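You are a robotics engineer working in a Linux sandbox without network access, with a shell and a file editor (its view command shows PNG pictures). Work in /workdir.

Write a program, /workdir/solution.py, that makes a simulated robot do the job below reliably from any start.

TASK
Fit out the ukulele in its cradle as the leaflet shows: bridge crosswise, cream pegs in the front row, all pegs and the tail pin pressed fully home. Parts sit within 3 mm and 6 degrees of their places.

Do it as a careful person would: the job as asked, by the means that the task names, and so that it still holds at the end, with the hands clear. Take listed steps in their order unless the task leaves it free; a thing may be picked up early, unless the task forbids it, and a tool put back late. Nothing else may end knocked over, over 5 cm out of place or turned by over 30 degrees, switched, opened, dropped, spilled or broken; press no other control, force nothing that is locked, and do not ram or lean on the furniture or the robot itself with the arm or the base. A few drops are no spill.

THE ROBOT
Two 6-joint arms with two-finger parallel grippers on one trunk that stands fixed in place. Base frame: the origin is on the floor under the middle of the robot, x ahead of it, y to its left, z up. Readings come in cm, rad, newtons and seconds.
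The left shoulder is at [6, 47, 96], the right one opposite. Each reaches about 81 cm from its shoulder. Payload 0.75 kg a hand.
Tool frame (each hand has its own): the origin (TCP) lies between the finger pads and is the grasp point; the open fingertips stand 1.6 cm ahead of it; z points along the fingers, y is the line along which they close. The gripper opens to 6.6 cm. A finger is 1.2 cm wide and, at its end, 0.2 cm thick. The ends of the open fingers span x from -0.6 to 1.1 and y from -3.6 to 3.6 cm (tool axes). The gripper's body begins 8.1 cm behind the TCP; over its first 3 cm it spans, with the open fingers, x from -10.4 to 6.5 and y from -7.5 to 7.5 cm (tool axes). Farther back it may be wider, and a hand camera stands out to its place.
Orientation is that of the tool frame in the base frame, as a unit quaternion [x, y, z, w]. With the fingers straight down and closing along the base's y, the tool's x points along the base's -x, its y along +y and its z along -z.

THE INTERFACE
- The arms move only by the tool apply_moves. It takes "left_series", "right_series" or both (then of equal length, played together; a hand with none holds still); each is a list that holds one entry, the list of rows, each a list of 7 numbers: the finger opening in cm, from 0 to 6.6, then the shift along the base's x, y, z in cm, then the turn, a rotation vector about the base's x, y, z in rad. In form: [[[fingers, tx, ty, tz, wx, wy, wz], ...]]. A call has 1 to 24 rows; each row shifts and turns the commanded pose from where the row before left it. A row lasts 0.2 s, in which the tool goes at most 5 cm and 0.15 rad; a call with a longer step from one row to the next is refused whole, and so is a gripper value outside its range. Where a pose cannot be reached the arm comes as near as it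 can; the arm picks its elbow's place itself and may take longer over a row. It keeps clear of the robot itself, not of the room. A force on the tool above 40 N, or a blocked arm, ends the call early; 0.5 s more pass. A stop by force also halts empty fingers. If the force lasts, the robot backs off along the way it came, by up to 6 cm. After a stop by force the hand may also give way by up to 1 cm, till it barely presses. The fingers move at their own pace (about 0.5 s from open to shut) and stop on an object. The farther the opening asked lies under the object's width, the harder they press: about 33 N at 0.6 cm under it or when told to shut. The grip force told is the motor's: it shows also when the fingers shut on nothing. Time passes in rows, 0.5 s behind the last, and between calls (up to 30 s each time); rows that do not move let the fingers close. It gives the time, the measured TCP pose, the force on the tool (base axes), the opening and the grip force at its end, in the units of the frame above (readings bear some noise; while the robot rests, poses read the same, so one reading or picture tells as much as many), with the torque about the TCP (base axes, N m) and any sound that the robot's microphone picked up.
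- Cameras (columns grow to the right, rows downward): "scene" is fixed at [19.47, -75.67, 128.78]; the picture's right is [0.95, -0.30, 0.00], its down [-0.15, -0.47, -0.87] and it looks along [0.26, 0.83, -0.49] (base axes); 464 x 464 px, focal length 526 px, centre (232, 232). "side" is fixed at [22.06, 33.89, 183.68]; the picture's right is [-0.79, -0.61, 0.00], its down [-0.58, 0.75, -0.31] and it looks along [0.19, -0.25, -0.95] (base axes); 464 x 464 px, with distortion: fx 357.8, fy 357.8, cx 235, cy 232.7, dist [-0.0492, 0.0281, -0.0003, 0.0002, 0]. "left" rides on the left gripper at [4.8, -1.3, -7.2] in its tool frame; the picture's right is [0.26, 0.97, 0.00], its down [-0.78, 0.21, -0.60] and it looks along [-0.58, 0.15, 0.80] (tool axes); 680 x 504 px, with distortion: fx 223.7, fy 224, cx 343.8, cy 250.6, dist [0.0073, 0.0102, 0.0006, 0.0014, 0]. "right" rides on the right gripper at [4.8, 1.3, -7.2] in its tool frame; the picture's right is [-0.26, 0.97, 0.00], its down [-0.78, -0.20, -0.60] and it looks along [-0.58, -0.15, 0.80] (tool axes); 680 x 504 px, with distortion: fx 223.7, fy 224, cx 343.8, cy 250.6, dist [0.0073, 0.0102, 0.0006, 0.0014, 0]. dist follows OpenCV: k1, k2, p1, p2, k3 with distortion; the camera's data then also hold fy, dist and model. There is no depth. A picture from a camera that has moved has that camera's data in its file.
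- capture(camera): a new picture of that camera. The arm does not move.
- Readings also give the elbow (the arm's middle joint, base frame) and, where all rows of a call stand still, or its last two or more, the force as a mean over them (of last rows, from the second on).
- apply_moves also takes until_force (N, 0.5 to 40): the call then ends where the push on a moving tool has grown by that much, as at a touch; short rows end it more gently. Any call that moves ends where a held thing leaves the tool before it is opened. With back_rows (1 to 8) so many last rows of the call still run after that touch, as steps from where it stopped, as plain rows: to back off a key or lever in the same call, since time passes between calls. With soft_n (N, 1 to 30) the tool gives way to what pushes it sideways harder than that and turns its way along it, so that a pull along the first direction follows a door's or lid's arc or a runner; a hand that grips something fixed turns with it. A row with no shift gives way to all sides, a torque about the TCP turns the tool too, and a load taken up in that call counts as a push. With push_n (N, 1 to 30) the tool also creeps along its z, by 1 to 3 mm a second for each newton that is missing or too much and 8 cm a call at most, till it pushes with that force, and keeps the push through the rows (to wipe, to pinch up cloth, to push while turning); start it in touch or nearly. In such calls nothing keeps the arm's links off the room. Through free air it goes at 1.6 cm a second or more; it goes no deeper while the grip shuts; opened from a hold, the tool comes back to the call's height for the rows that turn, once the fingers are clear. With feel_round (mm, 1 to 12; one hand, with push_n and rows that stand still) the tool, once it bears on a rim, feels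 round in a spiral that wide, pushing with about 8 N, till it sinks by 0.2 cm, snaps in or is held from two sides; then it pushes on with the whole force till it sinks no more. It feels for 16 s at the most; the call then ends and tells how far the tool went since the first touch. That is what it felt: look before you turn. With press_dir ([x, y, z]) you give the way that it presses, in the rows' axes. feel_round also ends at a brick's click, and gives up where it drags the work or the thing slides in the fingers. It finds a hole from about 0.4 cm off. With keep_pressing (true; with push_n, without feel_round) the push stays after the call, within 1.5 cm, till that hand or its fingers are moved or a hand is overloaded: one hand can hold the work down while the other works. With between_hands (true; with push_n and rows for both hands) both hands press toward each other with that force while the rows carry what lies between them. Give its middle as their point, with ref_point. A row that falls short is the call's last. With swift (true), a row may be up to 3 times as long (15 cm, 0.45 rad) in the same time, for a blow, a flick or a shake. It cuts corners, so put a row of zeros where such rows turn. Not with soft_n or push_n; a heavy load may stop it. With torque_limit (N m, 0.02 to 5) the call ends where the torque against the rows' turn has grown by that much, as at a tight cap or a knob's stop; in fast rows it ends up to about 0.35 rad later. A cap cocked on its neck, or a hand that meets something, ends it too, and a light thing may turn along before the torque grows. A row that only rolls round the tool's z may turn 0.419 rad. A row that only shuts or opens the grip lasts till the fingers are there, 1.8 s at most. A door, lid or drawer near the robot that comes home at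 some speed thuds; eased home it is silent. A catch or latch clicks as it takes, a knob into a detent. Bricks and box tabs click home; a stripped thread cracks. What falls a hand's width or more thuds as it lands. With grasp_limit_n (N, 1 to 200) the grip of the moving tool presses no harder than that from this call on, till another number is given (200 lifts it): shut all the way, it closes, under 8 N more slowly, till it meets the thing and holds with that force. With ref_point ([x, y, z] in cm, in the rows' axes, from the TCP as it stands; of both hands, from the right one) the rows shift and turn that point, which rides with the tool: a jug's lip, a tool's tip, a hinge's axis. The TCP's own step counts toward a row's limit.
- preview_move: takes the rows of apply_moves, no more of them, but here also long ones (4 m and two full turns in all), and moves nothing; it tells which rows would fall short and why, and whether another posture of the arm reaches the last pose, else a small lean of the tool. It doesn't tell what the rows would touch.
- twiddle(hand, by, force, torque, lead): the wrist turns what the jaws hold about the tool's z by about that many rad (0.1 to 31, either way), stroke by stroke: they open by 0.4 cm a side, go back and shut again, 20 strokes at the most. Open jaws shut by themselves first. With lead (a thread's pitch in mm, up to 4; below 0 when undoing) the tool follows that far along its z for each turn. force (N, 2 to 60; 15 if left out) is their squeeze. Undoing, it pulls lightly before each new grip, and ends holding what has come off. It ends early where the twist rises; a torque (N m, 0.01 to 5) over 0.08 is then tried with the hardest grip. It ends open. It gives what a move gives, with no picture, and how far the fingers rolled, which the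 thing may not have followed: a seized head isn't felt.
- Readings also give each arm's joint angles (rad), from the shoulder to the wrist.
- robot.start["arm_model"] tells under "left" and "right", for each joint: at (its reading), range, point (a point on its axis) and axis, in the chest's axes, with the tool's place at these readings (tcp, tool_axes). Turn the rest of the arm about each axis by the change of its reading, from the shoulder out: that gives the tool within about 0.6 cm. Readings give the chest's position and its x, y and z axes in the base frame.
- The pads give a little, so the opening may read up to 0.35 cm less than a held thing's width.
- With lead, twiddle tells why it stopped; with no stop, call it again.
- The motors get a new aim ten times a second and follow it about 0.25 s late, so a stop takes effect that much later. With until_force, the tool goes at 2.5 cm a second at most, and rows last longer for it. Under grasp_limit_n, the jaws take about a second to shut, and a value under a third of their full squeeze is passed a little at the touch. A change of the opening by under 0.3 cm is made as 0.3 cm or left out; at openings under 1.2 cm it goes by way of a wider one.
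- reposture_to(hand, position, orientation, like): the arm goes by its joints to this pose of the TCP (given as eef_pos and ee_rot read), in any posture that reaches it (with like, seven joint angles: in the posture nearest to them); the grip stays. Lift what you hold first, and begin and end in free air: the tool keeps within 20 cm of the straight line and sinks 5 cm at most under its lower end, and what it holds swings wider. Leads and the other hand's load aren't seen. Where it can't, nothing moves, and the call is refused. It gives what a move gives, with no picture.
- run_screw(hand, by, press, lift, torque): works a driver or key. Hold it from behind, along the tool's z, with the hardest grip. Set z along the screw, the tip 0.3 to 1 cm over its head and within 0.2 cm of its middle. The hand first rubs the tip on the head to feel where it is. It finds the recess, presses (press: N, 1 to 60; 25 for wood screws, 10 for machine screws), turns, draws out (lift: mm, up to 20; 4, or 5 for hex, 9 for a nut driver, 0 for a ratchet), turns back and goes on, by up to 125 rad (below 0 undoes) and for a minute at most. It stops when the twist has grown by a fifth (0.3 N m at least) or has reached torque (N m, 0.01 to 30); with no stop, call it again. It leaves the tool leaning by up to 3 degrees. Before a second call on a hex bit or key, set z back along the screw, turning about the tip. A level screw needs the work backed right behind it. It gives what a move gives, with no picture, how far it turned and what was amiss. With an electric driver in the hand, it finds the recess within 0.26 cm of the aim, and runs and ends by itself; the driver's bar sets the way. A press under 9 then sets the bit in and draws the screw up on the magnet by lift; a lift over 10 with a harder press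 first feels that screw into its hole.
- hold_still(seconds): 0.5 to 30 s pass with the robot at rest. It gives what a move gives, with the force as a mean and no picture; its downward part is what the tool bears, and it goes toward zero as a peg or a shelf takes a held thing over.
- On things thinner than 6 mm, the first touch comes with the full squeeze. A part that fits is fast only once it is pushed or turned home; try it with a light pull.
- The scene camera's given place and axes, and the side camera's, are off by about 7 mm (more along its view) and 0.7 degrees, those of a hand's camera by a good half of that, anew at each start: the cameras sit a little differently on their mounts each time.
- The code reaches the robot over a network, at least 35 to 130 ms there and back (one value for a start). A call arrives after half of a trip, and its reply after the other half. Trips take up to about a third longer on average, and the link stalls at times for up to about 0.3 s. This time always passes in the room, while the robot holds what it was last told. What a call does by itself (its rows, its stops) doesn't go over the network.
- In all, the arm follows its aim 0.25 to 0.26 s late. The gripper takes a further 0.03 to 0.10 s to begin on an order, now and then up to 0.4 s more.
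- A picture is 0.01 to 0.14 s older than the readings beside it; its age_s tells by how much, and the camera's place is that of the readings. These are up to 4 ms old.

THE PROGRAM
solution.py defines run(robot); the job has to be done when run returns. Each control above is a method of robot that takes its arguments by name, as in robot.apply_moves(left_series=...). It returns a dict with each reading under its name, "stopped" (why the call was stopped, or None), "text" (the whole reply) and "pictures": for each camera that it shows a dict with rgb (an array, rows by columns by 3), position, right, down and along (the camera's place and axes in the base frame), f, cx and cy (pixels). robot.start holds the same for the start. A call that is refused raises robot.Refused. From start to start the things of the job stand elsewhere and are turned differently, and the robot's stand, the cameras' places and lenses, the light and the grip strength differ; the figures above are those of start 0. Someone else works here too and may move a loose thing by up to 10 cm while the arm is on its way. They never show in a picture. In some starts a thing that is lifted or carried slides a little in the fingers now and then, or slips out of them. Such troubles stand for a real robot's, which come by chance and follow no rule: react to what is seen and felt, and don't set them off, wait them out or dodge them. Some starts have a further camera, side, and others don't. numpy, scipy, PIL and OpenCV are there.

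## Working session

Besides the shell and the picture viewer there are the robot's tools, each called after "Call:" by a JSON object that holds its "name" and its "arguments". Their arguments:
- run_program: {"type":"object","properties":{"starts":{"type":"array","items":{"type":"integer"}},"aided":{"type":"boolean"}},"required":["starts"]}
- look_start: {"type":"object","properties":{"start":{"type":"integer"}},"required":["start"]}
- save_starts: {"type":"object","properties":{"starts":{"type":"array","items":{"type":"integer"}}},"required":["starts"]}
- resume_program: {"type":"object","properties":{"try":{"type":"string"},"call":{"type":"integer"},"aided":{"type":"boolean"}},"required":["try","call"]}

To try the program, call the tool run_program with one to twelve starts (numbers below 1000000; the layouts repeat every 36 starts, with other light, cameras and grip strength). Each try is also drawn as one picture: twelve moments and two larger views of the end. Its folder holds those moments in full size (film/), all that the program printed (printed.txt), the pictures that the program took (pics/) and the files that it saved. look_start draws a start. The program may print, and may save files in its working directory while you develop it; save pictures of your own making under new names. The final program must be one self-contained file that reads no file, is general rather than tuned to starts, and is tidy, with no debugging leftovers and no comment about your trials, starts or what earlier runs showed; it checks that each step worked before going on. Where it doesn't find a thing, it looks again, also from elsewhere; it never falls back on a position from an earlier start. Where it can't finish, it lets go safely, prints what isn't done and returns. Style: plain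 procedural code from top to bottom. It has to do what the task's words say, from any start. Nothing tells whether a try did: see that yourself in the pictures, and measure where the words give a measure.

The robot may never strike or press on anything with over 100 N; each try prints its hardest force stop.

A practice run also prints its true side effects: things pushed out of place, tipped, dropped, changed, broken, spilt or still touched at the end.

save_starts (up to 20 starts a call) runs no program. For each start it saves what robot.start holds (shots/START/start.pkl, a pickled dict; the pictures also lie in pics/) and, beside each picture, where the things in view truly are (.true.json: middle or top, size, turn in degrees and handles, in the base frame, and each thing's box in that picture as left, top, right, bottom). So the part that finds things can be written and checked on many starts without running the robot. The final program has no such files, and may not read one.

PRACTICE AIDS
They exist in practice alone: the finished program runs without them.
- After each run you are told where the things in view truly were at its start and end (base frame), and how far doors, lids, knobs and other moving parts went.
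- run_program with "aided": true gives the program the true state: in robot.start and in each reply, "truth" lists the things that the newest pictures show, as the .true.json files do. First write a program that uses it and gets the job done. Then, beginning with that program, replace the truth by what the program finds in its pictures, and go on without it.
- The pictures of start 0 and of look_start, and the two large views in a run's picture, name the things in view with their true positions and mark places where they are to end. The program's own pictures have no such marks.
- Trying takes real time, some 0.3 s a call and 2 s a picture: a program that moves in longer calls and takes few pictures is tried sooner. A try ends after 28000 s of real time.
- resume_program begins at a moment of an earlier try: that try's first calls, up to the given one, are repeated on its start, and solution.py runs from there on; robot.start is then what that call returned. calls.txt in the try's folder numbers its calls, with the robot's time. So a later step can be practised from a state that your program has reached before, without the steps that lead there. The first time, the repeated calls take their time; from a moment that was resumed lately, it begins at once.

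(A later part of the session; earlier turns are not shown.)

Call:
{"name": "run_program", "arguments": {"starts": [334,335,336,337,338,339,340,341,342,343,344,468], "aided": false}}

```text
start 334: the program ran to its end; ended at 1047 s after 649 calls; force stops 1, the hardest at 40 N; side effects: none; picture: runs/056_start334/film.png
truly, at the start (base frame, cm): round soundboard middle [55.0, 38.2, 74.9], turned 159.0 degrees; cream bone saddle middle [39.0, 28.5, 75.4], turned -90.0 degrees; black string nut middle [38.4, 38.6, 74.9], turned 161.0 degrees; dark fretboard middle [38.7, -8.9, 75.2], turned -96.0 degrees; shell medallion middle [60.6, 22.3, 74.7], turned -90.0 degrees; shell medallion middle [48.5, 24.6, 74.7], turned 148.0 degrees; cream tuning peg middle [37.0, -30.5, 76.3], turned -90.0 degrees; cream tuning peg middle [37.0, -35.5, 76.3], turned -90.0 degrees; cream tuning peg middle [37.0, -40.5, 76.3], turned -90.0 degrees; cream tuning peg middle [37.0, -45.5, 76.3], turned -90.0 degrees; black tuning peg middle [42.5, -30.5, 76.3], turned -90.0 degrees; black tuning peg middle [42.5, -35.5, 76.3], turned -90.0 degrees; black tuning peg middle [42.5, -40.5, 76.3], turned -90.0 degrees; black tuning peg middle [42.5, -45.5, 76.3], turned -90.0 degrees; brass tail pin middle [39.7, -50.5, 76.0], turned -90.0 degrees; ukulele body middle [56.0, -10.7, 76.9], turned -90.0 degrees
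truly, at the end (base frame, cm): round soundboard middle [56.2, 7.4, 78.1], turned 91.0 degrees; cream bone saddle middle [56.2, 7.4, 79.3], turned 91.0 degrees; black string nut middle [55.9, -24.4, 78.1], turned -91.0 degrees; dark fretboard middle [56.0, -13.7, 78.3], turned -90.0 degrees; shell medallion middle [58.9, -1.1, 78.0], turned -59.0 degrees; shell medallion middle [53.5, -1.1, 77.9], turned -134.0 degrees; cream tuning peg middle [53.6, -28.0, 78.4], turned 30.0 degrees; cream tuning peg middle [53.6, -31.0, 78.4], turned -105.0 degrees; cream tuning peg middle [53.5, -34.1, 78.4], turned 44.0 degrees; cream tuning peg middle [53.5, -37.1, 78.4], turned 43.0 degrees; black tuning peg middle [58.2, -28.1, 78.4], turned 17.0 degrees; black tuning peg middle [58.2, -31.1, 78.4], turned 30.0 degrees; black tuning peg middle [58.1, -34.1, 78.4], turned -91.0 degrees; black tuning peg middle [58.1, -37.1, 78.4], turned 28.0 degrees; brass tail pin middle [56.2, 15.7, 78.0], turned 105.0 degrees
The ukulele is fitted out.

start 335: the program ran to its end; ended at 1121 s after 693 calls; force stops 0; side effects: none; picture: runs/056_start335/film.png
truly, at the start (base frame, cm): round soundboard middle [59.8, 34.7, 74.9], turned -180.0 degrees; cream bone saddle middle [39.0, 28.5, 75.4], turned -90.0 degrees; black string nut middle [44.0, 37.9, 74.9], turned 154.0 degrees; dark fretboard middle [37.7, -9.0, 75.2], turned -90.0 degrees; shell medallion middle [37.4, 15.5, 74.7], turned -98.0 degrees; shell medallion middle [43.5, 2.1, 74.7], turned -137.0 degrees; cream tuning peg middle [37.0, -30.5, 76.3], turned -90.0 degrees; cream tuning peg middle [37.0, -35.5, 76.3], turned -90.0 degrees; cream tuning peg middle [37.0, -40.5, 76.3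], turned -90.0 degrees; cream tuning peg middle [37.0, -45.5, 76.3], turned -90.0 degrees; black tuning peg middle [42.5, -30.5, 76.3], turned -90.0 degrees; black tuning peg middle [42.5, -35.5, 76.3], turned -90.0 degrees; black tuning peg middle [42.5, -40.5, 76.3], turned -90.0 degrees; black tuning peg middle [42.5, -45.5, 76.3], turned -90.0 degrees; brass tail pin middle [39.7, -50.5, 76.0], turned -90.0 degrees; ukulele body middle [56.0, -10.7, 76.9], turned -90.0 degrees
truly, at the end (base frame, cm): round soundboard middle [55.9, 7.5, 78.1], turned -88.0 degrees; cream bone saddle middle [55.9, 7.5, 79.2], turned 92.0 degrees; black string nut middle [56.0, -24.3, 78.1], turned -90.0 degrees; dark fretboard middle [56.0, -13.5, 78.2], turned -90.0 degrees; shell medallion middle [53.2, -1.0, 77.9], turned -165.0 degrees; shell medallion middle [58.7, -0.9, 77.9], turned -90.0 degrees; cream tuning peg middle [53.7, -27.9, 78.4], turned 31.0 degrees; cream tuning peg middle [53.7, -31.0, 78.4], turned 43.0 degrees; cream tuning peg middle [53.7, -34.0, 78.4], turned 29.0 degrees; cream tuning peg middle [53.7, -37.0, 78.4], turned 46.0 degrees; black tuning peg middle [58.3, -28.0, 78.5], turned 17.0 degrees; black tuning peg middle [58.3, -31.0, 78.4], turned 31.0 degrees; black tuning peg middle [58.3, -34.0, 78.4], turned 44.0 degrees; black tuning peg middle [58.3, -37.0, 78.4], turned 32.0 degrees; brass tail pin middle [55.9, 15.8, 78.0], turned 100.0 degrees
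The ukulele is fitted out.

start 336: the program ran to its end; ended at 1198 s after 720 calls; force stops 1, the hardest at 40 N; side effects: none; picture: runs/056_start336/film.png
truly, at the start (base frame, cm): round soundboard middle [49.8, 39.8, 74.9], turned -83.0 degrees; cream bone saddle middle [39.0, 28.5, 75.4], turned -90.0 degrees; black string nut middle [44.1, 16.9, 74.9], turned -127.0 degrees; dark fretboard middle [34.3, -8.7, 75.0], turned -90.0 degrees; shell medallion middle [33.4, 15.9, 74.7], turned -68.0 degrees; shell medallion middle [43.4, -11.3, 74.7], turned -21.0 degrees; cream tuning peg middle [37.0, -30.5, 76.3], turned -90.0 degrees; cream tuning peg middle [37.0, -35.5, 76.3], turned -90.0 degrees; cream tuning peg middle [37.0, -40.5, 76.3], turned -90.0 degrees; cream tuning peg middle [37.0, -45.5, 76.3], turned -90.0 degrees; black tuning peg middle [42.5, -30.5, 76.3], turned -90.0 degrees; black tuning peg middle [42.5, -35.5, 76.3], turned -90.0 degrees; black tuning peg middle [42.5, -40.5, 76.3], turned -90.0 degrees; black tuning peg middle [42.5, -45.5, 76.3], turned -90.0 degrees; brass tail pin middle [39.7, -50.5, 76.0], turned -90.0 degrees; ukulele body middle [56.0, -10.7, 76.9], turned -90.0 degrees
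truly, at the end (base frame, cm): round soundboard middle [56.1, 7.4, 78.1], turned 91.0 degrees; cream bone saddle middle [56.2, 7.4, 79.2], turned 91.0 degrees; black string nut middle [55.9, -24.4, 78.1], turned 90.0 degrees; dark fretboard middle [56.0, -13.6, 78.2], turned -90.0 degrees; shell medallion middle [53.4, -1.1, 77.9], turned 13.0 degrees; shell medallion middle [58.8, -1.0, 77.9], turned 44.0 degrees; cream tuning peg middle [53.6, -28.0, 78.4], turned 31.0 degrees; cream tuning peg middle [53.6, -31.0, 78.3], turned 46.0 degrees; cream tuning peg middle [53.5, -34.0, 78.4], turned -106.0 degrees; cream tuning peg middle [53.5, -37.0, 78.4], turned 45.0 degrees; black tuning peg middle [58.2, -28.1, 78.4], turned 16.0 degrees; black tuning peg middle [58.2, -31.1, 78.4], turned 30.0 degrees; black tuning peg middle [58.1, -34.1, 78.4], turned 44.0 degrees; black tuning peg middle [58.1, -37.1, 78.3], turned -107.0 degrees; brass tail pin middle [56.2, 15.7, 78.0], turned 180.0 degrees
The ukulele is fitted out.

start 337: the program ran to its end; ended at 1091 s after 740 calls; force stops 0; side effects: none; picture: runs/056_start337/film.png
truly, at the start (base frame, cm): round soundboard middle [66.3, 46.7, 74.9], turned -100.0 degrees; cream bone saddle middle [44.0, 43.5, 75.4], turned -90.0 degrees; black string nut middle [51.2, 43.3, 74.9], turned 60.0 degrees; dark fretboard middle [47.3, 1.9, 75.0], turned -100.0 degrees; shell medallion middle [52.2, 53.8, 74.7], turned -113.0 degrees; shell medallion middle [40.5, 21.7, 74.7], turned 61.0 degrees; cream tuning peg middle [42.0, -15.5, 76.3], turned -90.0 degrees; cream tuning peg middle [42.0, -20.5, 76.3], turned -90.0 degrees; cream tuning peg middle [42.0, -25.5, 76.3], turned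 -90.0 degrees; cream tuning peg middle [42.0, -30.5, 76.3], turned -90.0 degrees; black tuning peg middle [47.5, -15.5, 76.3], turned -90.0 degrees; black tuning peg middle [47.5, -20.5, 76.3], turned -90.0 degrees; black tuning peg middle [47.5, -25.5, 76.3], turned -90.0 degrees; black tuning peg middle [47.5, -30.5, 76.3], turned -90.0 degrees; brass tail pin middle [44.8, -35.5, 76.0], turned -90.0 degrees; ukulele body middle [61.0, 4.3, 76.9], turned -90.0 degrees
truly, at the end (base frame, cm): round soundboard middle [61.2, 22.4, 78.1], turned -89.0 degrees; cream bone saddle middle [61.2, 22.4, 79.2], turned -89.0 degrees; black string nut middle [60.9, -9.4, 78.1], turned -90.0 degrees; dark fretboard middle [61.0, 1.3, 78.2], turned -90.0 degrees; shell medallion middle [58.4, 14.0, 77.9], turned 149.0 degrees; shell medallion middle [63.9, 13.9, 77.9], turned 150.0 degrees; cream tuning peg middle [58.6, -13.1, 78.4], turned -150.0 degrees; cream tuning peg middle [58.5, -16.1, 78.4], turned -150.0 degrees; cream tuning peg middle [58.5, -19.1, 78.4], turned -165.0 degrees; cream tuning peg middle [58.5, -22.1, 78.4], turned 16.0 degrees; black tuning peg middle [63.2, -13.1, 78.4], turned -45.0 degrees; black tuning peg middle [63.2, -16.1, 78.4], turned -28.0 degrees; black tuning peg middle [63.1, -19.1, 78.4], turned -136.0 degrees; black tuning peg middle [63.1, -22.1, 78.4], turned -40.0 degrees; brass tail pin middle [61.2, 30.7, 78.0], turned -62.0 degrees
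The ukulele is fitted out.

start 338: the program ran to its end; ended at 1082 s after 669 calls; force stops 0; side effects: none; picture: runs/056_start338/film.png
truly, at the start (base frame, cm): round soundboard middle [42.7, 40.7, 74.9], turned -29.0 degrees; cream bone saddle middle [39.0, 28.5, 75.4], turned -90.0 degrees; black string nut middle [42.1, 13.4, 74.9], turned 163.0 degrees; dark fretboard middle [40.2, -8.9, 75.2], turned -98.0 degrees; shell medallion middle [33.4, 7.7, 74.7], turned -108.0 degrees; shell medallion middle [32.5, 28.7, 74.7], turned 96.0 degrees; cream tuning peg middle [37.0, -30.5, 76.3], turned -90.0 degrees; cream tuning peg middle [37.0, -35.5, 76.3], turned -90.0 degrees; cream tuning peg middle [37.0, -40.5, 76.3], turned -90.0 degrees; cream tuning peg middle [37.0, -45.5, 76.3], turned -90.0 degrees; black tuning peg middle [42.5, -30.5, 76.3], turned -90.0 degrees; black tuning peg middle [42.5, -35.5, 76.3], turned -90.0 degrees; black tuning peg middle [42.5, -40.5, 76.3], turned -90.0 degrees; black tuning peg middle [42.5, -45.5, 76.3], turned -90.0 degrees; brass tail pin middle [39.7, -50.5, 76.0], turned -90.0 degrees; ukulele body middle [56.0, -10.7, 76.9], turned -90.0 degrees
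truly, at the end (base frame, cm): round soundboard middle [56.1, 7.5, 78.1], turned -91.0 degrees; cream bone saddle middle [56.1, 7.5, 79.2], turned 89.0 degrees; black string nut middle [56.0, -24.3, 78.1], turned 90.0 degrees; dark fretboard middle [56.0, -13.5, 78.2], turned -90.0 degrees; shell medallion middle [58.8, -0.9, 77.9], turned -179.0 degrees; shell medallion middle [53.3, -0.9, 77.9], turned 165.0 degrees; cream tuning peg middle [53.6, -27.9, 78.4], turned 30.0 degrees; cream tuning peg middle [53.6, -30.9, 78.4], turned 30.0 degrees; cream tuning peg middle [53.6, -33.9, 78.4], turned 30.0 degrees; cream tuning peg middle [53.5, -36.9, 78.4], turned 48.0 degrees; black tuning peg middle [58.2, -27.9, 78.4], turned 13.0 degrees; black tuning peg middle [58.2, -30.9, 78.4], turned 31.0 degrees; black tuning peg middle [58.2, -33.9, 78.4], turned 70.0 degrees; black tuning peg middle [58.2, -36.9, 78.4], turned 45.0 degrees; brass tail pin middle [56.1, 15.9, 78.0], turned 14.0 degrees
The ukulele is fitted out.

start 339: the program ran to its end; ended at 1036 s after 630 calls; force stops 1, the hardest at 40 N; side effects: none; picture: runs/056_start339/film.png
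truly, at the start (base frame, cm): round soundboard middle [48.1, 33.4, 74.9], turned -132.0 degrees; cream bone saddle middle [34.0, 23.5, 75.4], turned -90.0 degrees; black string nut middle [32.1, 5.4, 74.9], turned 111.0 degrees; dark fretboard middle [37.9, -13.8, 74.9], turned -90.0 degrees; shell medallion middle [35.5, 0.0, 74.7], turned -25.0 degrees; shell medallion middle [55.7, 17.8, 74.7], turned -132.0 degrees; cream tuning peg middle [32.0, -35.5, 76.3], turned -90.0 degrees; cream tuning peg middle [32.0, -40.5, 76.3], turned -90.0 degrees; cream tuning peg middle [32.0, -45.5, 76.3], turned -90.0 degrees; cream tuning peg middle [32.0, -50.5, 76.3], turned -90.0 degrees; black tuning peg middle [37.5, -35.5, 76.3], turned -90.0 degrees; black tuning peg middle [37.5, -40.5, 76.3], turned -90.0 degrees; black tuning peg middle [37.5, -45.5, 76.3], turned -90.0 degrees; black tuning peg middle [37.5, -50.5, 76.3], turned -90.0 degrees; brass tail pin middle [34.7, -55.5, 76.0], turned -90.0 degrees; ukulele body middle [51.0, -15.7, 76.9], turned -90.0 degrees
truly, at the end (base frame, cm): round soundboard middle [51.2, 2.5, 78.1], turned 91.0 degrees; cream bone saddle middle [51.2, 2.5, 79.2], turned 91.0 degrees; black string nut middle [51.0, -29.3, 78.1], turned 90.0 degrees; dark fretboard middle [51.0, -18.6, 78.2], turned -90.0 degrees; shell medallion middle [48.5, -5.9, 77.9], turned 14.0 degrees; shell medallion middle [53.8, -6.0, 77.9], turned -91.0 degrees; cream tuning peg middle [48.6, -33.0, 78.4], turned 30.0 degrees; cream tuning peg middle [48.6, -36.0, 78.4], turned -136.0 degrees; cream tuning peg middle [48.5, -39.0, 78.4], turned -122.0 degrees; cream tuning peg middle [48.5, -42.0, 78.4], turned -116.0 degrees; black tuning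 peg middle [53.2, -33.0, 78.4], turned 46.0 degrees; black tuning peg middle [53.2, -36.0, 78.4], turned -121.0 degrees; black tuning peg middle [53.1, -39.0, 78.5], turned -106.0 degrees; black tuning peg middle [53.1, -42.0, 78.4], turned -106.0 degrees; brass tail pin middle [51.2, 10.8, 78.0], turned -138.0 degrees
The ukulele is fitted out.

start 340: the program ran to its end; ended at 1287 s after 781 calls; force stops 2, the hardest at 40 N; side effects: none; picture: runs/056_start340/film.png
truly, at the start (base frame, cm): round soundboard middle [63.8, 42.1, 74.9], turned -91.0 degrees; cream bone saddle middle [44.0, 43.5, 75.4], turned -90.0 degrees; black string nut middle [38.6, 20.5, 74.9], turned 175.0 degrees; dark fretboard middle [42.9, 6.1, 75.2], turned -94.0 degrees; shell medallion middle [49.3, 15.1, 74.7], turned 93.0 degrees; shell medallion middle [43.5, 24.3, 74.7], turned -150.0 degrees; cream tuning peg middle [42.0, -15.5, 76.3], turned -90.0 degrees; cream tuning peg middle [42.0, -20.5, 76.3], turned -90.0 degrees; cream tuning peg middle [42.0, -25.5, 76.3], turned -90.0 degrees; cream tuning peg middle [42.0, -30.5, 76.3], turned -90.0 degrees; black tuning peg middle [47.5, -15.5, 76.3], turned -90.0 degrees; black tuning peg middle [47.5, -20.5, 76.3], turned -90.0 degrees; black tuning peg middle [47.5, -25.5, 76.3], turned -90.0 degrees; black tuning peg middle [47.5, -30.5, 76.3], turned -90.0 degrees; brass tail pin middle [44.7, -35.5, 76.0], turned -90.0 degrees
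truly, at the end (base frame, cm): round soundboard middle [61.2, 22.5, 78.1], turned -90.0 degrees; cream bone saddle middle [61.3, 22.5, 79.2], turned -90.0 degrees; black string nut middle [61.0, -9.3, 78.1], turned 90.0 degrees; dark fretboard middle [61.1, 1.4, 78.2], turned -90.0 degrees; shell medallion middle [63.9, 13.9, 77.9], turned 0.0 degrees; shell medallion middle [58.4, 14.0, 77.9], turned -89.0 degrees; cream tuning peg middle [58.7, -13.0, 78.4], turned -155.0 degrees; cream tuning peg middle [58.7, -16.0, 78.4], turned -14.0 degrees; cream tuning peg middle [58.7, -19.0, 78.4], turned -15.0 degrees; cream tuning peg middle [58.6, -22.0, 78.3], turned -16.0 degrees; black tuning peg middle [63.3, -13.0, 78.4], turned -44.0 degrees; black tuning peg middle [63.2, -16.0, 78.4], turned -60.0 degrees; black tuning peg middle [63.2, -19.0, 78.5], turned -150.0 degrees; black tuning peg middle [63.2, -22.0, 78.4], turned -32.0 degrees; brass tail pin middle [61.2, 30.8, 78.0], turned -23.0 degrees
The ukulele is fitted out.

start 341: the program ran to its end; ended at 1147 s after 717 calls; force stops 0; side effects: none; picture: runs/056_start341/film.png
truly, at the start (base frame, cm): round soundboard middle [63.8, 37.8, 74.9], turned 22.0 degrees; cream bone saddle middle [39.0, 28.5, 75.4], turned -90.0 degrees; black string nut middle [44.9, 17.2, 74.9], turned -156.0 degrees; dark fretboard middle [37.8, -3.9, 75.1], turned -86.0 degrees; shell medallion middle [44.2, 39.1, 74.7], turned -13.0 degrees; shell medallion middle [44.0, -6.0, 74.7], turned 60.0 degrees; cream tuning peg middle [37.0, -30.5, 76.3], turned -90.0 degrees; cream tuning peg middle [37.0, -35.5, 76.3], turned -90.0 degrees; cream tuning peg middle [37.0, -40.5, 76.3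], turned -90.0 degrees; cream tuning peg middle [37.0, -45.5, 76.3], turned -90.0 degrees; black tuning peg middle [42.5, -30.5, 76.3], turned -90.0 degrees; black tuning peg middle [42.5, -35.5, 76.3], turned -90.0 degrees; black tuning peg middle [42.5, -40.5, 76.3], turned -90.0 degrees; black tuning peg middle [42.5, -45.5, 76.3], turned -90.0 degrees; brass tail pin middle [39.7, -50.5, 76.0], turned -90.0 degrees; ukulele body middle [56.0, -10.7, 76.9], turned -90.0 degrees
truly, at the end (base frame, cm): round soundboard middle [56.0, 7.4, 78.1], turned -87.0 degrees; cream bone saddle middle [56.0, 7.4, 79.2], turned 93.0 degrees; black string nut middle [56.0, -24.4, 78.1], turned 90.0 degrees; dark fretboard middle [56.0, -13.6, 78.2], turned -90.0 degrees; shell medallion middle [53.3, -1.1, 77.9], turned -124.0 degrees; shell medallion middle [58.6, -1.0, 77.9], turned 121.0 degrees; cream tuning peg middle [53.7, -28.0, 78.4], turned 30.0 degrees; cream tuning peg middle [53.7, -31.1, 78.4], turned -139.0 degrees; cream tuning peg middle [53.7, -34.0, 78.4], turned -119.0 degrees; cream tuning peg middle [53.6, -37.0, 78.5], turned -105.0 degrees; black tuning peg middle [58.3, -28.0, 78.3], turned -107.0 degrees; black tuning peg middle [58.3, -31.0, 78.4], turned -90.0 degrees; black tuning peg middle [58.3, -34.0, 78.4], turned 30.0 degrees; black tuning peg middle [58.2, -37.0, 78.4], turned -105.0 degrees; brass tail pin middle [55.9, 15.8, 78.0], turned -177.0 degrees
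The ukulele is fitted out.

start 342: the program ran to its end; ended at 1150 s after 703 calls; force stops 0; side effects: none; picture: runs/056_start342/film.png
truly, at the start (base frame, cm): round soundboard middle [65.8, 28.6, 74.9], turned -107.0 degrees; cream bone saddle middle [39.0, 28.5, 75.4], turned -90.0 degrees; black string nut middle [46.7, 23.1, 74.9], turned 160.0 degrees; dark fretboard middle [38.4, -13.1, 75.1], turned -88.0 degrees; shell medallion middle [41.1, 11.7, 74.7], turned 62.0 degrees; shell medallion middle [39.5, 38.0, 74.7], turned 94.0 degrees; cream tuning peg middle [37.0, -30.5, 76.3], turned -90.0 degrees; cream tuning peg middle [37.0, -35.5, 76.3], turned -90.0 degrees; cream tuning peg middle [37.0, -40.5, 76.3], turned -90.0 degrees; cream tuning peg middle [37.0, -45.5, 76.3], turned -90.0 degrees; black tuning peg middle [42.5, -30.5, 76.3], turned -90.0 degrees; black tuning peg middle [42.5, -35.5, 76.3], turned -90.0 degrees; black tuning peg middle [42.5, -40.5, 76.3], turned -90.0 degrees; black tuning peg middle [42.5, -45.5, 76.3], turned -90.0 degrees; brass tail pin middle [39.7, -50.5, 76.0], turned -90.0 degrees; ukulele body middle [56.0, -10.7, 76.9], turned -90.0 degrees
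truly, at the end (base frame, cm): round soundboard middle [56.2, 7.4, 78.1], turned -91.0 degrees; cream bone saddle middle [56.3, 7.5, 79.2], turned 89.0 degrees; black string nut middle [55.9, -24.4, 78.1], turned 90.0 degrees; dark fretboard middle [56.0, -13.6, 78.2], turned -90.0 degrees; shell medallion middle [58.8, -1.0, 77.9], turned 28.0 degrees; shell medallion middle [53.4, -1.1, 77.9], turned -31.0 degrees; cream tuning peg middle [53.6, -28.0, 78.4], turned 29.0 degrees; cream tuning peg middle [53.6, -31.0, 78.4], turned 42.0 degrees; cream tuning peg middle [53.5, -34.0, 78.4], turned -107.0 degrees; cream tuning peg middle [53.5, -37.0, 78.4], turned -121.0 degrees; black tuning peg middle [58.2, -28.1, 78.4], turned -105.0 degrees; black tuning peg middle [58.2, -31.1, 78.3], turned -108.0 degrees; black tuning peg middle [58.1, -34.1, 78.4], turned -92.0 degrees; black tuning peg middle [58.0, -37.1, 78.4], turned -108.0 degrees; brass tail pin middle [56.3, 15.8, 78.0], turned -56.0 degrees
The ukulele is fitted out.

start 343: the program ran to its end; ended at 1245 s after 802 calls; force stops 0; side effects: none; picture: runs/056_start343/film.png
truly, at the start (base frame, cm): round soundboard middle [69.0, 31.6, 74.9], turned -84.0 degrees; cream bone saddle middle [39.0, 28.5, 75.4], turned -90.0 degrees; black string nut middle [48.4, 19.9, 74.9], turned 90.0 degrees; dark fretboard middle [39.2, -8.3, 75.2], turned -67.0 degrees; shell medallion middle [38.5, 11.8, 74.7], turned -110.0 degrees; shell medallion middle [36.4, 5.8, 74.7], turned -59.0 degrees; cream tuning peg middle [37.0, -30.5, 76.3], turned -90.0 degrees; cream tuning peg middle [37.0, -35.5, 76.3], turned -90.0 degrees; cream tuning peg middle [37.0, -40.5,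 76.3], turned -90.0 degrees; cream tuning peg middle [37.0, -45.5, 76.3], turned -90.0 degrees; black tuning peg middle [42.5, -30.5, 76.3], turned -90.0 degrees; black tuning peg middle [42.5, -35.5, 76.3], turned -90.0 degrees; black tuning peg middle [42.5, -40.5, 76.3], turned -90.0 degrees; black tuning peg middle [42.5, -45.5, 76.3], turned -90.0 degrees; brass tail pin middle [39.7, -50.5, 76.0], turned -90.0 degrees; ukulele body middle [56.0, -10.7, 76.9], turned -90.0 degrees
truly, at the end (base frame, cm): round soundboard middle [56.2, 7.5, 78.1], turned -88.0 degrees; cream bone saddle middle [56.2, 7.6, 79.2], turned 92.0 degrees; black string nut middle [56.0, -24.3, 78.1], turned -90.0 degrees; dark fretboard middle [56.0, -13.6, 78.2], turned -90.0 degrees; shell medallion middle [58.8, -0.9, 77.9], turned -104.0 degrees; shell medallion middle [53.4, -0.9, 77.9], turned -30.0 degrees; cream tuning peg middle [53.6, -27.9, 78.4], turned 29.0 degrees; cream tuning peg middle [53.6, -30.9, 78.4], turned 44.0 degrees; cream tuning peg middle [53.6, -33.9, 78.4], turned 44.0 degrees; cream tuning peg middle [53.6, -36.9, 78.3], turned 45.0 degrees; black tuning peg middle [58.2, -28.0, 78.4], turned 15.0 degrees; black tuning peg middle [58.2, -31.0, 78.5], turned 30.0 degrees; black tuning peg middle [58.2, -34.0, 78.4], turned 38.0 degrees; black tuning peg middle [58.1, -36.9, 78.4], turned -106.0 degrees; brass tail pin middle [56.2, 15.9, 78.0], turned 105.0 degrees
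The ukulele is fitted out.

start 344: the program ran to its end; ended at 1080 s after 699 calls; force stops 0; side effects: none; picture: runs/056_start344/film.png
truly, at the start (base frame, cm): round soundboard middle [60.9, 35.9, 74.9], turned 22.0 degrees; cream bone saddle middle [39.0, 28.5, 75.4], turned -90.0 degrees; black string nut middle [46.2, 28.3, 74.9], turned 29.0 degrees; dark fretboard middle [40.0, -8.9, 75.2], turned -111.0 degrees; shell medallion middle [39.7, 10.2, 74.7], turned -74.0 degrees; shell medallion middle [43.2, 15.4, 74.7], turned 93.0 degrees; cream tuning peg middle [37.0, -30.5, 76.3], turned -90.0 degrees; cream tuning peg middle [37.0, -35.5, 76.3], turned -90.0 degrees; cream tuning peg middle [37.0, -40.5, 76.3], turned -90.0 degrees; cream tuning peg middle [37.0, -45.5, 76.3], turned -90.0 degrees; black tuning peg middle [42.5, -30.5, 76.3], turned -90.0 degrees; black tuning peg middle [42.5, -35.5, 76.3], turned -90.0 degrees; black tuning peg middle [42.5, -40.5, 76.3], turned -90.0 degrees; black tuning peg middle [42.5, -45.5, 76.3], turned -90.0 degrees; brass tail pin middle [39.7, -50.5, 76.0], turned -90.0 degrees; ukulele body middle [56.0, -10.7, 76.9], turned -90.0 degrees
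truly, at the end (base frame, cm): round soundboard middle [56.1, 7.5, 78.1], turned 91.0 degrees; cream bone saddle middle [56.1, 7.5, 79.2], turned 91.0 degrees; black string nut middle [56.0, -24.3, 78.1], turned -90.0 degrees; dark fretboard middle [56.0, -13.6, 78.2], turned -90.0 degrees; shell medallion middle [53.4, -0.9, 77.9], turned -75.0 degrees; shell medallion middle [58.8, -1.0, 77.9], turned 0.0 degrees; cream tuning peg middle [53.6, -27.9, 78.4], turned -15.0 degrees; cream tuning peg middle [53.6, -30.9, 78.4], turned 14.0 degrees; cream tuning peg middle [53.6, -33.9, 78.4], turned -136.0 degrees; cream tuning peg middle [53.5, -36.9, 78.3], turned 31.0 degrees; black tuning peg middle [58.2, -27.9, 78.4], turned -29.0 degrees; black tuning peg middle [58.2, -30.9, 78.3], turned -1.0 degrees; black tuning peg middle [58.1, -33.9, 78.4], turned -1.0 degrees; black tuning peg middle [58.1, -36.9, 78.4], turned -122.0 degrees; brass tail pin middle [56.2, 15.9, 78.0], turned -29.0 degrees
The ukulele is fitted out.

start 468: the program ran to its end; ended at 1225 s after 791 calls; force stops 0; side effects: none; picture: runs/056_start468/film.png
truly, at the start (base frame, cm): round soundboard middle [57.1, 50.2, 74.9], turned 24.0 degrees; cream bone saddle middle [44.0, 43.5, 75.4], turned -90.0 degrees; black string nut middle [44.7, 30.6, 74.9], turned -119.0 degrees; dark fretboard middle [46.8, 6.0, 75.2], turned -92.0 degrees; shell medallion middle [38.5, 27.2, 74.7], turned 134.0 degrees; shell medallion middle [40.4, 20.6, 74.7], turned 155.0 degrees; cream tuning peg middle [42.0, -15.5, 76.3], turned -90.0 degrees; cream tuning peg middle [42.0, -20.5, 76.3], turned -90.0 degrees; cream tuning peg middle [42.0, -25.5, 76.3],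 turned -90.0 degrees; cream tuning peg middle [42.0, -30.5, 76.3], turned -90.0 degrees; black tuning peg middle [47.5, -15.5, 76.3], turned -90.0 degrees; black tuning peg middle [47.5, -20.5, 76.3], turned -90.0 degrees; black tuning peg middle [47.5, -25.5, 76.3], turned -90.0 degrees; black tuning peg middle [47.5, -30.5, 76.3], turned -90.0 degrees; brass tail pin middle [44.7, -35.5, 76.0], turned -90.0 degrees; ukulele body middle [61.0, 4.3, 76.9], turned -90.0 degrees
truly, at the end (base frame, cm): round soundboard middle [61.2, 22.5, 78.1], turned 89.0 degrees; cream bone saddle middle [61.3, 22.5, 79.2], turned -91.0 degrees; black string nut middle [60.9, -9.3, 78.1], turned 90.0 degrees; dark fretboard middle [61.0, 1.4, 78.2], turned -90.0 degrees; shell medallion middle [63.9, 14.0, 77.9], turned -163.0 degrees; shell medallion middle [58.5, 14.0, 77.9], turned -134.0 degrees; cream tuning peg middle [58.6, -13.0, 78.5], turned -150.0 degrees; cream tuning peg middle [58.6, -16.0, 78.4], turned -151.0 degrees; cream tuning peg middle [58.5, -19.0, 78.4], turned -3.0 degrees; cream tuning peg middle [58.5, -21.9, 78.4], turned -15.0 degrees; black tuning peg middle [63.2, -13.0, 78.4], turned -46.0 degrees; black tuning peg middle [63.1, -16.0, 78.4], turned -47.0 degrees; black tuning peg middle [63.1, -19.0, 78.4], turned -120.0 degrees; black tuning peg middle [63.1, -22.0, 78.4], turned -152.0 degrees; brass tail pin middle [61.2, 30.8, 78.0], turned 61.0 degrees
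The ukulele is fitted out.
```

```bash
cd /workdir; ls -la solution.py; wc -l solution.py; ls -d runs/056* ; ls runs/056_start340 | head -30; for d in runs/056_start*; do echo "== $d"; wc -l $d/calls.txt; cat $d/printed.txt | head -20; done
```

```text
-rw-r--r-- 1 agent agent 99264 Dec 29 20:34 solution.py
1985 solution.py
runs/056_start334
runs/056_start335
runs/056_start336
runs/056_start337
runs/056_start338
runs/056_start339
runs/056_start340
runs/056_start341
runs/056_start342
runs/056_start343
runs/056_start344
runs/056_start468
calls.txt
film
film.png
pics
printed.txt
solution.py
== runs/056_start334
649 runs/056_start334/calls.txt
The ukulele is fitted out.
== runs/056_start335
693 runs/056_start335/calls.txt
The ukulele is fitted out.
== runs/056_start336
720 runs/056_start336/calls.txt
The ukulele is fitted out.
== runs/056_start337
740 runs/056_start337/calls.txt
The ukulele is fitted out.
== runs/056_start338
669 runs/056_start338/calls.txt
The ukulele is fitted out.
== runs/056_start339
630 runs/056_start339/calls.txt
The ukulele is fitted out.
== runs/056_start340
781 runs/056_start340/calls.txt
The ukulele is fitted out.
== runs/056_start341
717 runs/056_start341/calls.txt
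The ukulele is fitted out.
== runs/056_start342
703 runs/056_start342/calls.txt
The ukulele is fitted out.
== runs/056_start343
802 runs/056_start343/calls.txt
The ukulele is fitted out.
== runs/056_start344
699 runs/056_start344/calls.txt
The ukulele is fitted out.
== runs/056_start468
791 runs/056_start468/calls.txt
The ukulele is fitted out.
```

```bash
cd /workdir; sed -n 1,200p solution.py
```

```text
"""Fits out the Tahitian ukulele in its cradle, in the order of the leaflet."""
import cv2
import numpy as np
from scipy.spatial import ConvexHull
from scipy.spatial.transform import Rotation

# ---------------------------------------------------------------- poses (4 x 4 matrices, cm)

UP = np.array([0.0, 0.0, 1.0])
DEG = np.pi / 180


def unit(v):
    v = np.asarray(v, float)
    return v / np.maximum(np.linalg.norm(v, axis=-1, keepdims=True), 1e-12)


def pose(place=(0, 0, 0), axes=np.eye(3)):
    T = np.eye(4)
    T[:3, :3], T[:3, 3] = axes, place
    return T


def turn(rotvec):
    return Rotation.from_rotvec(np.reshape(rotvec, (-1, 3))).as_matrix().reshape(np.shape(rotvec) + (3,))


def spin(axis, degrees):
    return pose(axes=turn(np.eye(3)["xyz".index(axis)] * degrees * DEG))


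def inv(T):
    return pose(-T[:3, :3].T @ T[:3, 3], T[:3, :3].T)


def carry(T, points):
    return np.asarray(points, float) @ T[:3, :3].T + T[:3, 3]


def shifted(T, shift):
    return pose(T[:3, 3] + shift, T[:3, :3])


def twisted(T, twist):
    """T shifted by twist[:3] and turned by twist[3:] about its own origin, in the outer axes."""
    return pose(T[:3, 3] + twist[:3], turn(twist[3:]) @ T[:3, :3])


def twist_to(A, B):
    return np.r_[B[:3, 3] - A[:3, 3], Rotation.from_matrix(B[:3, :3] @ A[:3, :3].T).as_rotvec()]


def apart(A, B):
    """The distance and the angle (degrees) between two poses."""
    twist = twist_to(A, B)
    return np.array([np.linalg.norm(twist[:3]), np.linalg.norm(twist[3:]) / DEG])


def skew(v):
    v = np.asarray(v, float)
    o = np.zeros(v.shape[:-1])
    rows = [[o, -v[..., 2], v[..., 1]], [v[..., 2], o, -v[..., 0]], [-v[..., 1], v[..., 0], o]]
    return np.stack([np.stack(r, -1) for r in rows], -2)


def spread(shift, degrees, axes=np.eye(3)):
    """Covariance of a twist from its deviations along and about the given axes."""
    A = np.kron(np.eye(2), axes)
    return A @ np.diag(np.r_[np.ones(3) * shift, np.ones(3) * degrees * DEG] ** 2) @ A.T


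def lever(cov, arm):
    """The covariance of a twist, taken about a point that lies `arm` from its pivot."""
    A = np.eye(6)
    A[:3, 3:] = -skew(arm)
    return A @ cov @ A.T


def heading(T):
    return np.arctan2(T[1, 0], T[0, 0]) / DEG


def lean(T):
    return np.arccos(np.clip(T[2, 2], -1, 1)) / DEG


def tumbled(T):
    return lean(T) > 45


# ---------------------------------------------------------------- arm kinematics

TURNING = [0, 1, 3, 4, 5, 6]
WRIST_AXES = np.array([[0.0, 0.0, 1.0], [0.0, 1.0, 0.0], [-1.0, 0.0, 0.0]])


def about(axis, angles):
    return turn(np.multiply.outer(angles, np.eye(3)[axis]))


def links_of(start, hand):
    """Lengths and joint limits of an arm, from the robot's own model."""
    model = start["arm_model"][hand]
    points, at = np.array(model["point"]), np.array(model["at"])
    upper, ahead = points[3] - points[1], np.cross(model["axis"][1], UP)
    return dict(shoulder=points[1] + start["chest position"], upper=np.linalg.norm(upper),
                rest=np.arctan2(upper[2], upper @ ahead) + at[1], fore=np.linalg.norm(points[5] - points[3]),
                hand=np.linalg.norm(model["tcp"] - points[5]), sense=model["axis"][0][2], limits=np.array(model["range"])[TURNING])


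def skeleton(links, q):
    """The tool's pose, and a point and the direction of each joint's axis."""
    s = links["sense"]
    waist = about(2, s * q[0])
    fore = waist @ about(1, q[1] + q[2] - np.pi / 2) @ about(0, s * q[3])
    hand = fore @ about(1, q[4]) @ about(0, s * q[5])
    elbow = links["shoulder"] + links["upper"] * (waist @ about(1, q[1] - links["rest"]))[:, 0]
    wrist = elbow + links["fore"] * fore[:, 0]
    points = np.array([links["shoulder"], links["shoulder"], elbow, wrist, wrist, wrist])
    axes = np.array([s * UP, waist[:, 1], waist[:, 1], s * fore[:, 0], fore[:, 1], s * hand[:, 0]])
    return pose(wrist + links["hand"] * hand[:, 0], hand @ WRIST_AXES), points, axes


def tool_at(links, q):
    return skeleton(links, q)[0]


def within_reach(links, q, bend):
    """The joints inside their limits, the hand drawn in till the elbow has that bend at least."""
    q = q + max(0, bend - q[2]) * np.array([0, -0.5, 1, 0, -0.5, 0])
    return np.clip(q, links["limits"][:, 0] + 0.04, links["limits"][:, 1] - 0.04)


def joints_for(links, T):
    """Joint angles, elbow up, for one tool pose or a stack of them. Out of reach the elbow comes out straight."""
    s, a, b = links["sense"], links["upper"], links["fore"]
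    wrist = T[..., :3, 3] - links["hand"] * T[..., :3, 2] - links["shoulder"]
    far = np.linalg.norm(wrist, axis=-1)
    bearing, rise = np.arctan2(wrist[..., 1], wrist[..., 0]), np.arcsin(wrist[..., 2] / far)
    upper = rise + np.arccos(np.clip((a * a + far * far - b * b) / (2 * a * far), -1, 1))
    fore = rise - np.arccos(np.clip((b * b + far * far - a * a) / (2 * b * far), -1, 1))
    M = np.swapaxes(about(2, bearing) @ about(1, -fore), -1, -2) @ T[..., :3, :3] @ WRIST_AXES.T
    shoulder = links["rest"] - upper
    return np.stack([s * bearing, shoulder, np.pi / 2 - fore - shoulder, s * np.arctan2(M[..., 1, 0], -M[..., 2, 0]),
                     np.arccos(np.clip(M[..., 0, 0], -1, 1)), s * np.arctan2(M[..., 0, 1], M[..., 0, 2])], -1)


# ---------------------------------------------------------------- shapes

# A paint is a box in (log red/green, log blue/green, log green), taken against the table's green.
# Further boxes are for gloss or glare, and for shade.
PAINTS = {
    "table": [[(-0.09, 0.09), (-0.12, 0.12), (-0.85, 0.45)]],
    "orange": [[(0.46, 0.72), (-0.75, -0.03), (-0.62, 0.35)], [(0.34, 0.50), (-0.03, 0.20), (-0.10, 0.70)],
               [(0.54, 0.72), (-0.75, -0.20), (-1.90, -0.60)]],
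    "wood": [[(0.31, 0.44), (-0.32, -0.04), (-0.40, 0.55)], [(0.26, 0.42), (-0.10, 0.09), (0.18, 0.70)],
             [(0.29, 0.40), (-0.35, -0.16), (-1.10, -0.40)]],
    "cream": [[(0.18, 0.31), (0.04, 0.25), (-0.45, 0.90)]],
    "bone": [[(0.18, 0.31), (0.04, 0.25), (-0.45, 0.90)], [(0.20, 0.36), (-0.10, 0.14), (-0.90, -0.15)]],
    "brown": [[(0.30, 0.62), (-0.35, 0.15), (-1.50, -0.35)], [(0.28, 0.45), (0.00, 0.25), (-0.80, -0.08)],
              [(0.50, 0.72), (-0.62, -0.20), (-2.40, -1.35)]],
    "black": [[(-0.15, 0.60), (-0.45, 0.45), (-4.00, -0.85)]],
    "ebony": [[(-0.15, 0.45), (-0.30, 0.50), (-4.00, -1.00)], [(0.13, 0.32), (0.08, 0.32), (-1.00, -0.25)]],
    "ink": [[(-0.10, 1.60), (-1.60, 0.45), (-4.00, -0.55)]],
    "brass": [[(0.05, 1.00), (-2.20, -0.66), (-1.60, 0.10)], [(0.30, 0.60), (-1.10, -0.52), (-0.05, 0.90)]],
    "shell": [[(-0.35, 0.55), (-0.30, 0.35), (-3.00, -0.70)], [(0.05, 0.30), (0.12, 0.35), (-0.90, 1.20)]],
    "petal": [[(0.12, 0.32), (0.02, 0.30), (-0.25, 1.20)]],
    "any": [[(-9, 9), (-9, 9), (-9, 9)]],
}
PAINT = {name: k for k, name in enumerate(PAINTS)}
PAINT_BOX = np.array([(3 * boxes)[:3] for boxes in PAINTS.values()], np.float32)
PAINT_SOFT = np.array([0.05, 0.08, 0.14], np.float32)


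def circle(radius, x=0.0, y=0.0, n=24):
    a = np.arange(n) * 2 * np.pi / n
    return np.c_[x + radius * np.cos(a), y + radius * np.sin(a)]


def oblong(length, width, x=0.0, y=0.0):
    return np.array([[1, 1], [-1, 1], [-1, -1], [1, -1]]) * [length / 2, width / 2] + [x, y]


def at_height(outline, z):
    return np.c_[outline, np.full(len(outline), float(z))]


def solid(points, paint, weight=1.0):
    """A convex piece. Its outline in a picture is fitted with that weight."""
    points = np.asarray(points, float)
    planes = np.unique(np.round(ConvexHull(points).equations, 5), axis=0)
    middle = points.mean(0)
    return dict(points=points, planes=planes, paint=PAINT[paint], weight=weight, middle=middle,
                radius=np.linalg.norm(points - middle, axis=1).max())


def prism(outline, z0, z1, paint, weight=1.0):
    return solid(np.r_[at_height(outline, z0), at_height(outline, z1)], paint, weight)
```

```bash
cd /workdir; for d in runs/056_start*; do cmp solution.py $d/solution.py && echo "$d same"; done; head -20 runs/056_start340/calls.txt | cut -c1-260; echo; for d in runs/056_start*; do echo "== $d"; tail -1 $d/calls.txt | cut -c1-200; grep -i -E "stop|left the|leaves|slip|thud|lost|refus" $d/calls.txt | sed -E 's/^[ 0-9.]+//' | cut -c1-50 | sort | uniq -c | sort -rn | head -5; done
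```

```text
runs/056_start334 same
runs/056_start335 same
runs/056_start336 same
runs/056_start337 same
runs/056_start338 same
runs/056_start339 same
runs/056_start340 same
runs/056_start341 same
runs/056_start342 same
runs/056_start343 same
runs/056_start344 same
runs/056_start468 same
1 0.9 s reposture_to
2 1.8 s reposture_to
3 6.4 s apply_moves
4 12.0 s apply_moves
5 13.4 s apply_moves
6 13.5 s capture
7 23.8 s apply_moves
8 23.9 s capture
9 32.7 s apply_moves
10 33.5 s apply_moves
11 33.6 s capture
12 38.2 s apply_moves
13 39.1 s reposture_to
14 44.6 s apply_moves
15 44.7 s capture
16 49.2 s apply_moves
17 49.3 s capture
18 54.7 s apply_moves
19 54.8 s capture
20 58.1 s apply_moves

== runs/056_start334
649 1046.6 s apply_moves
== runs/056_start335
693 1121.2 s apply_moves
== runs/056_start336
720 1197.7 s apply_moves
== runs/056_start337
740 1091.3 s apply_moves
== runs/056_start338
669 1082.3 s apply_moves
== runs/056_start339
630 1036.2 s apply_moves
== runs/056_start340
781 1287.1 s apply_moves
== runs/056_start341
717 1147.1 s apply_moves
== runs/056_start342
703 1149.7 s apply_moves
== runs/056_start343
802 1245.3 s apply_moves
== runs/056_start344
699 1079.6 s apply_moves
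== runs/056_start468
791 1225.1 s apply_moves
```

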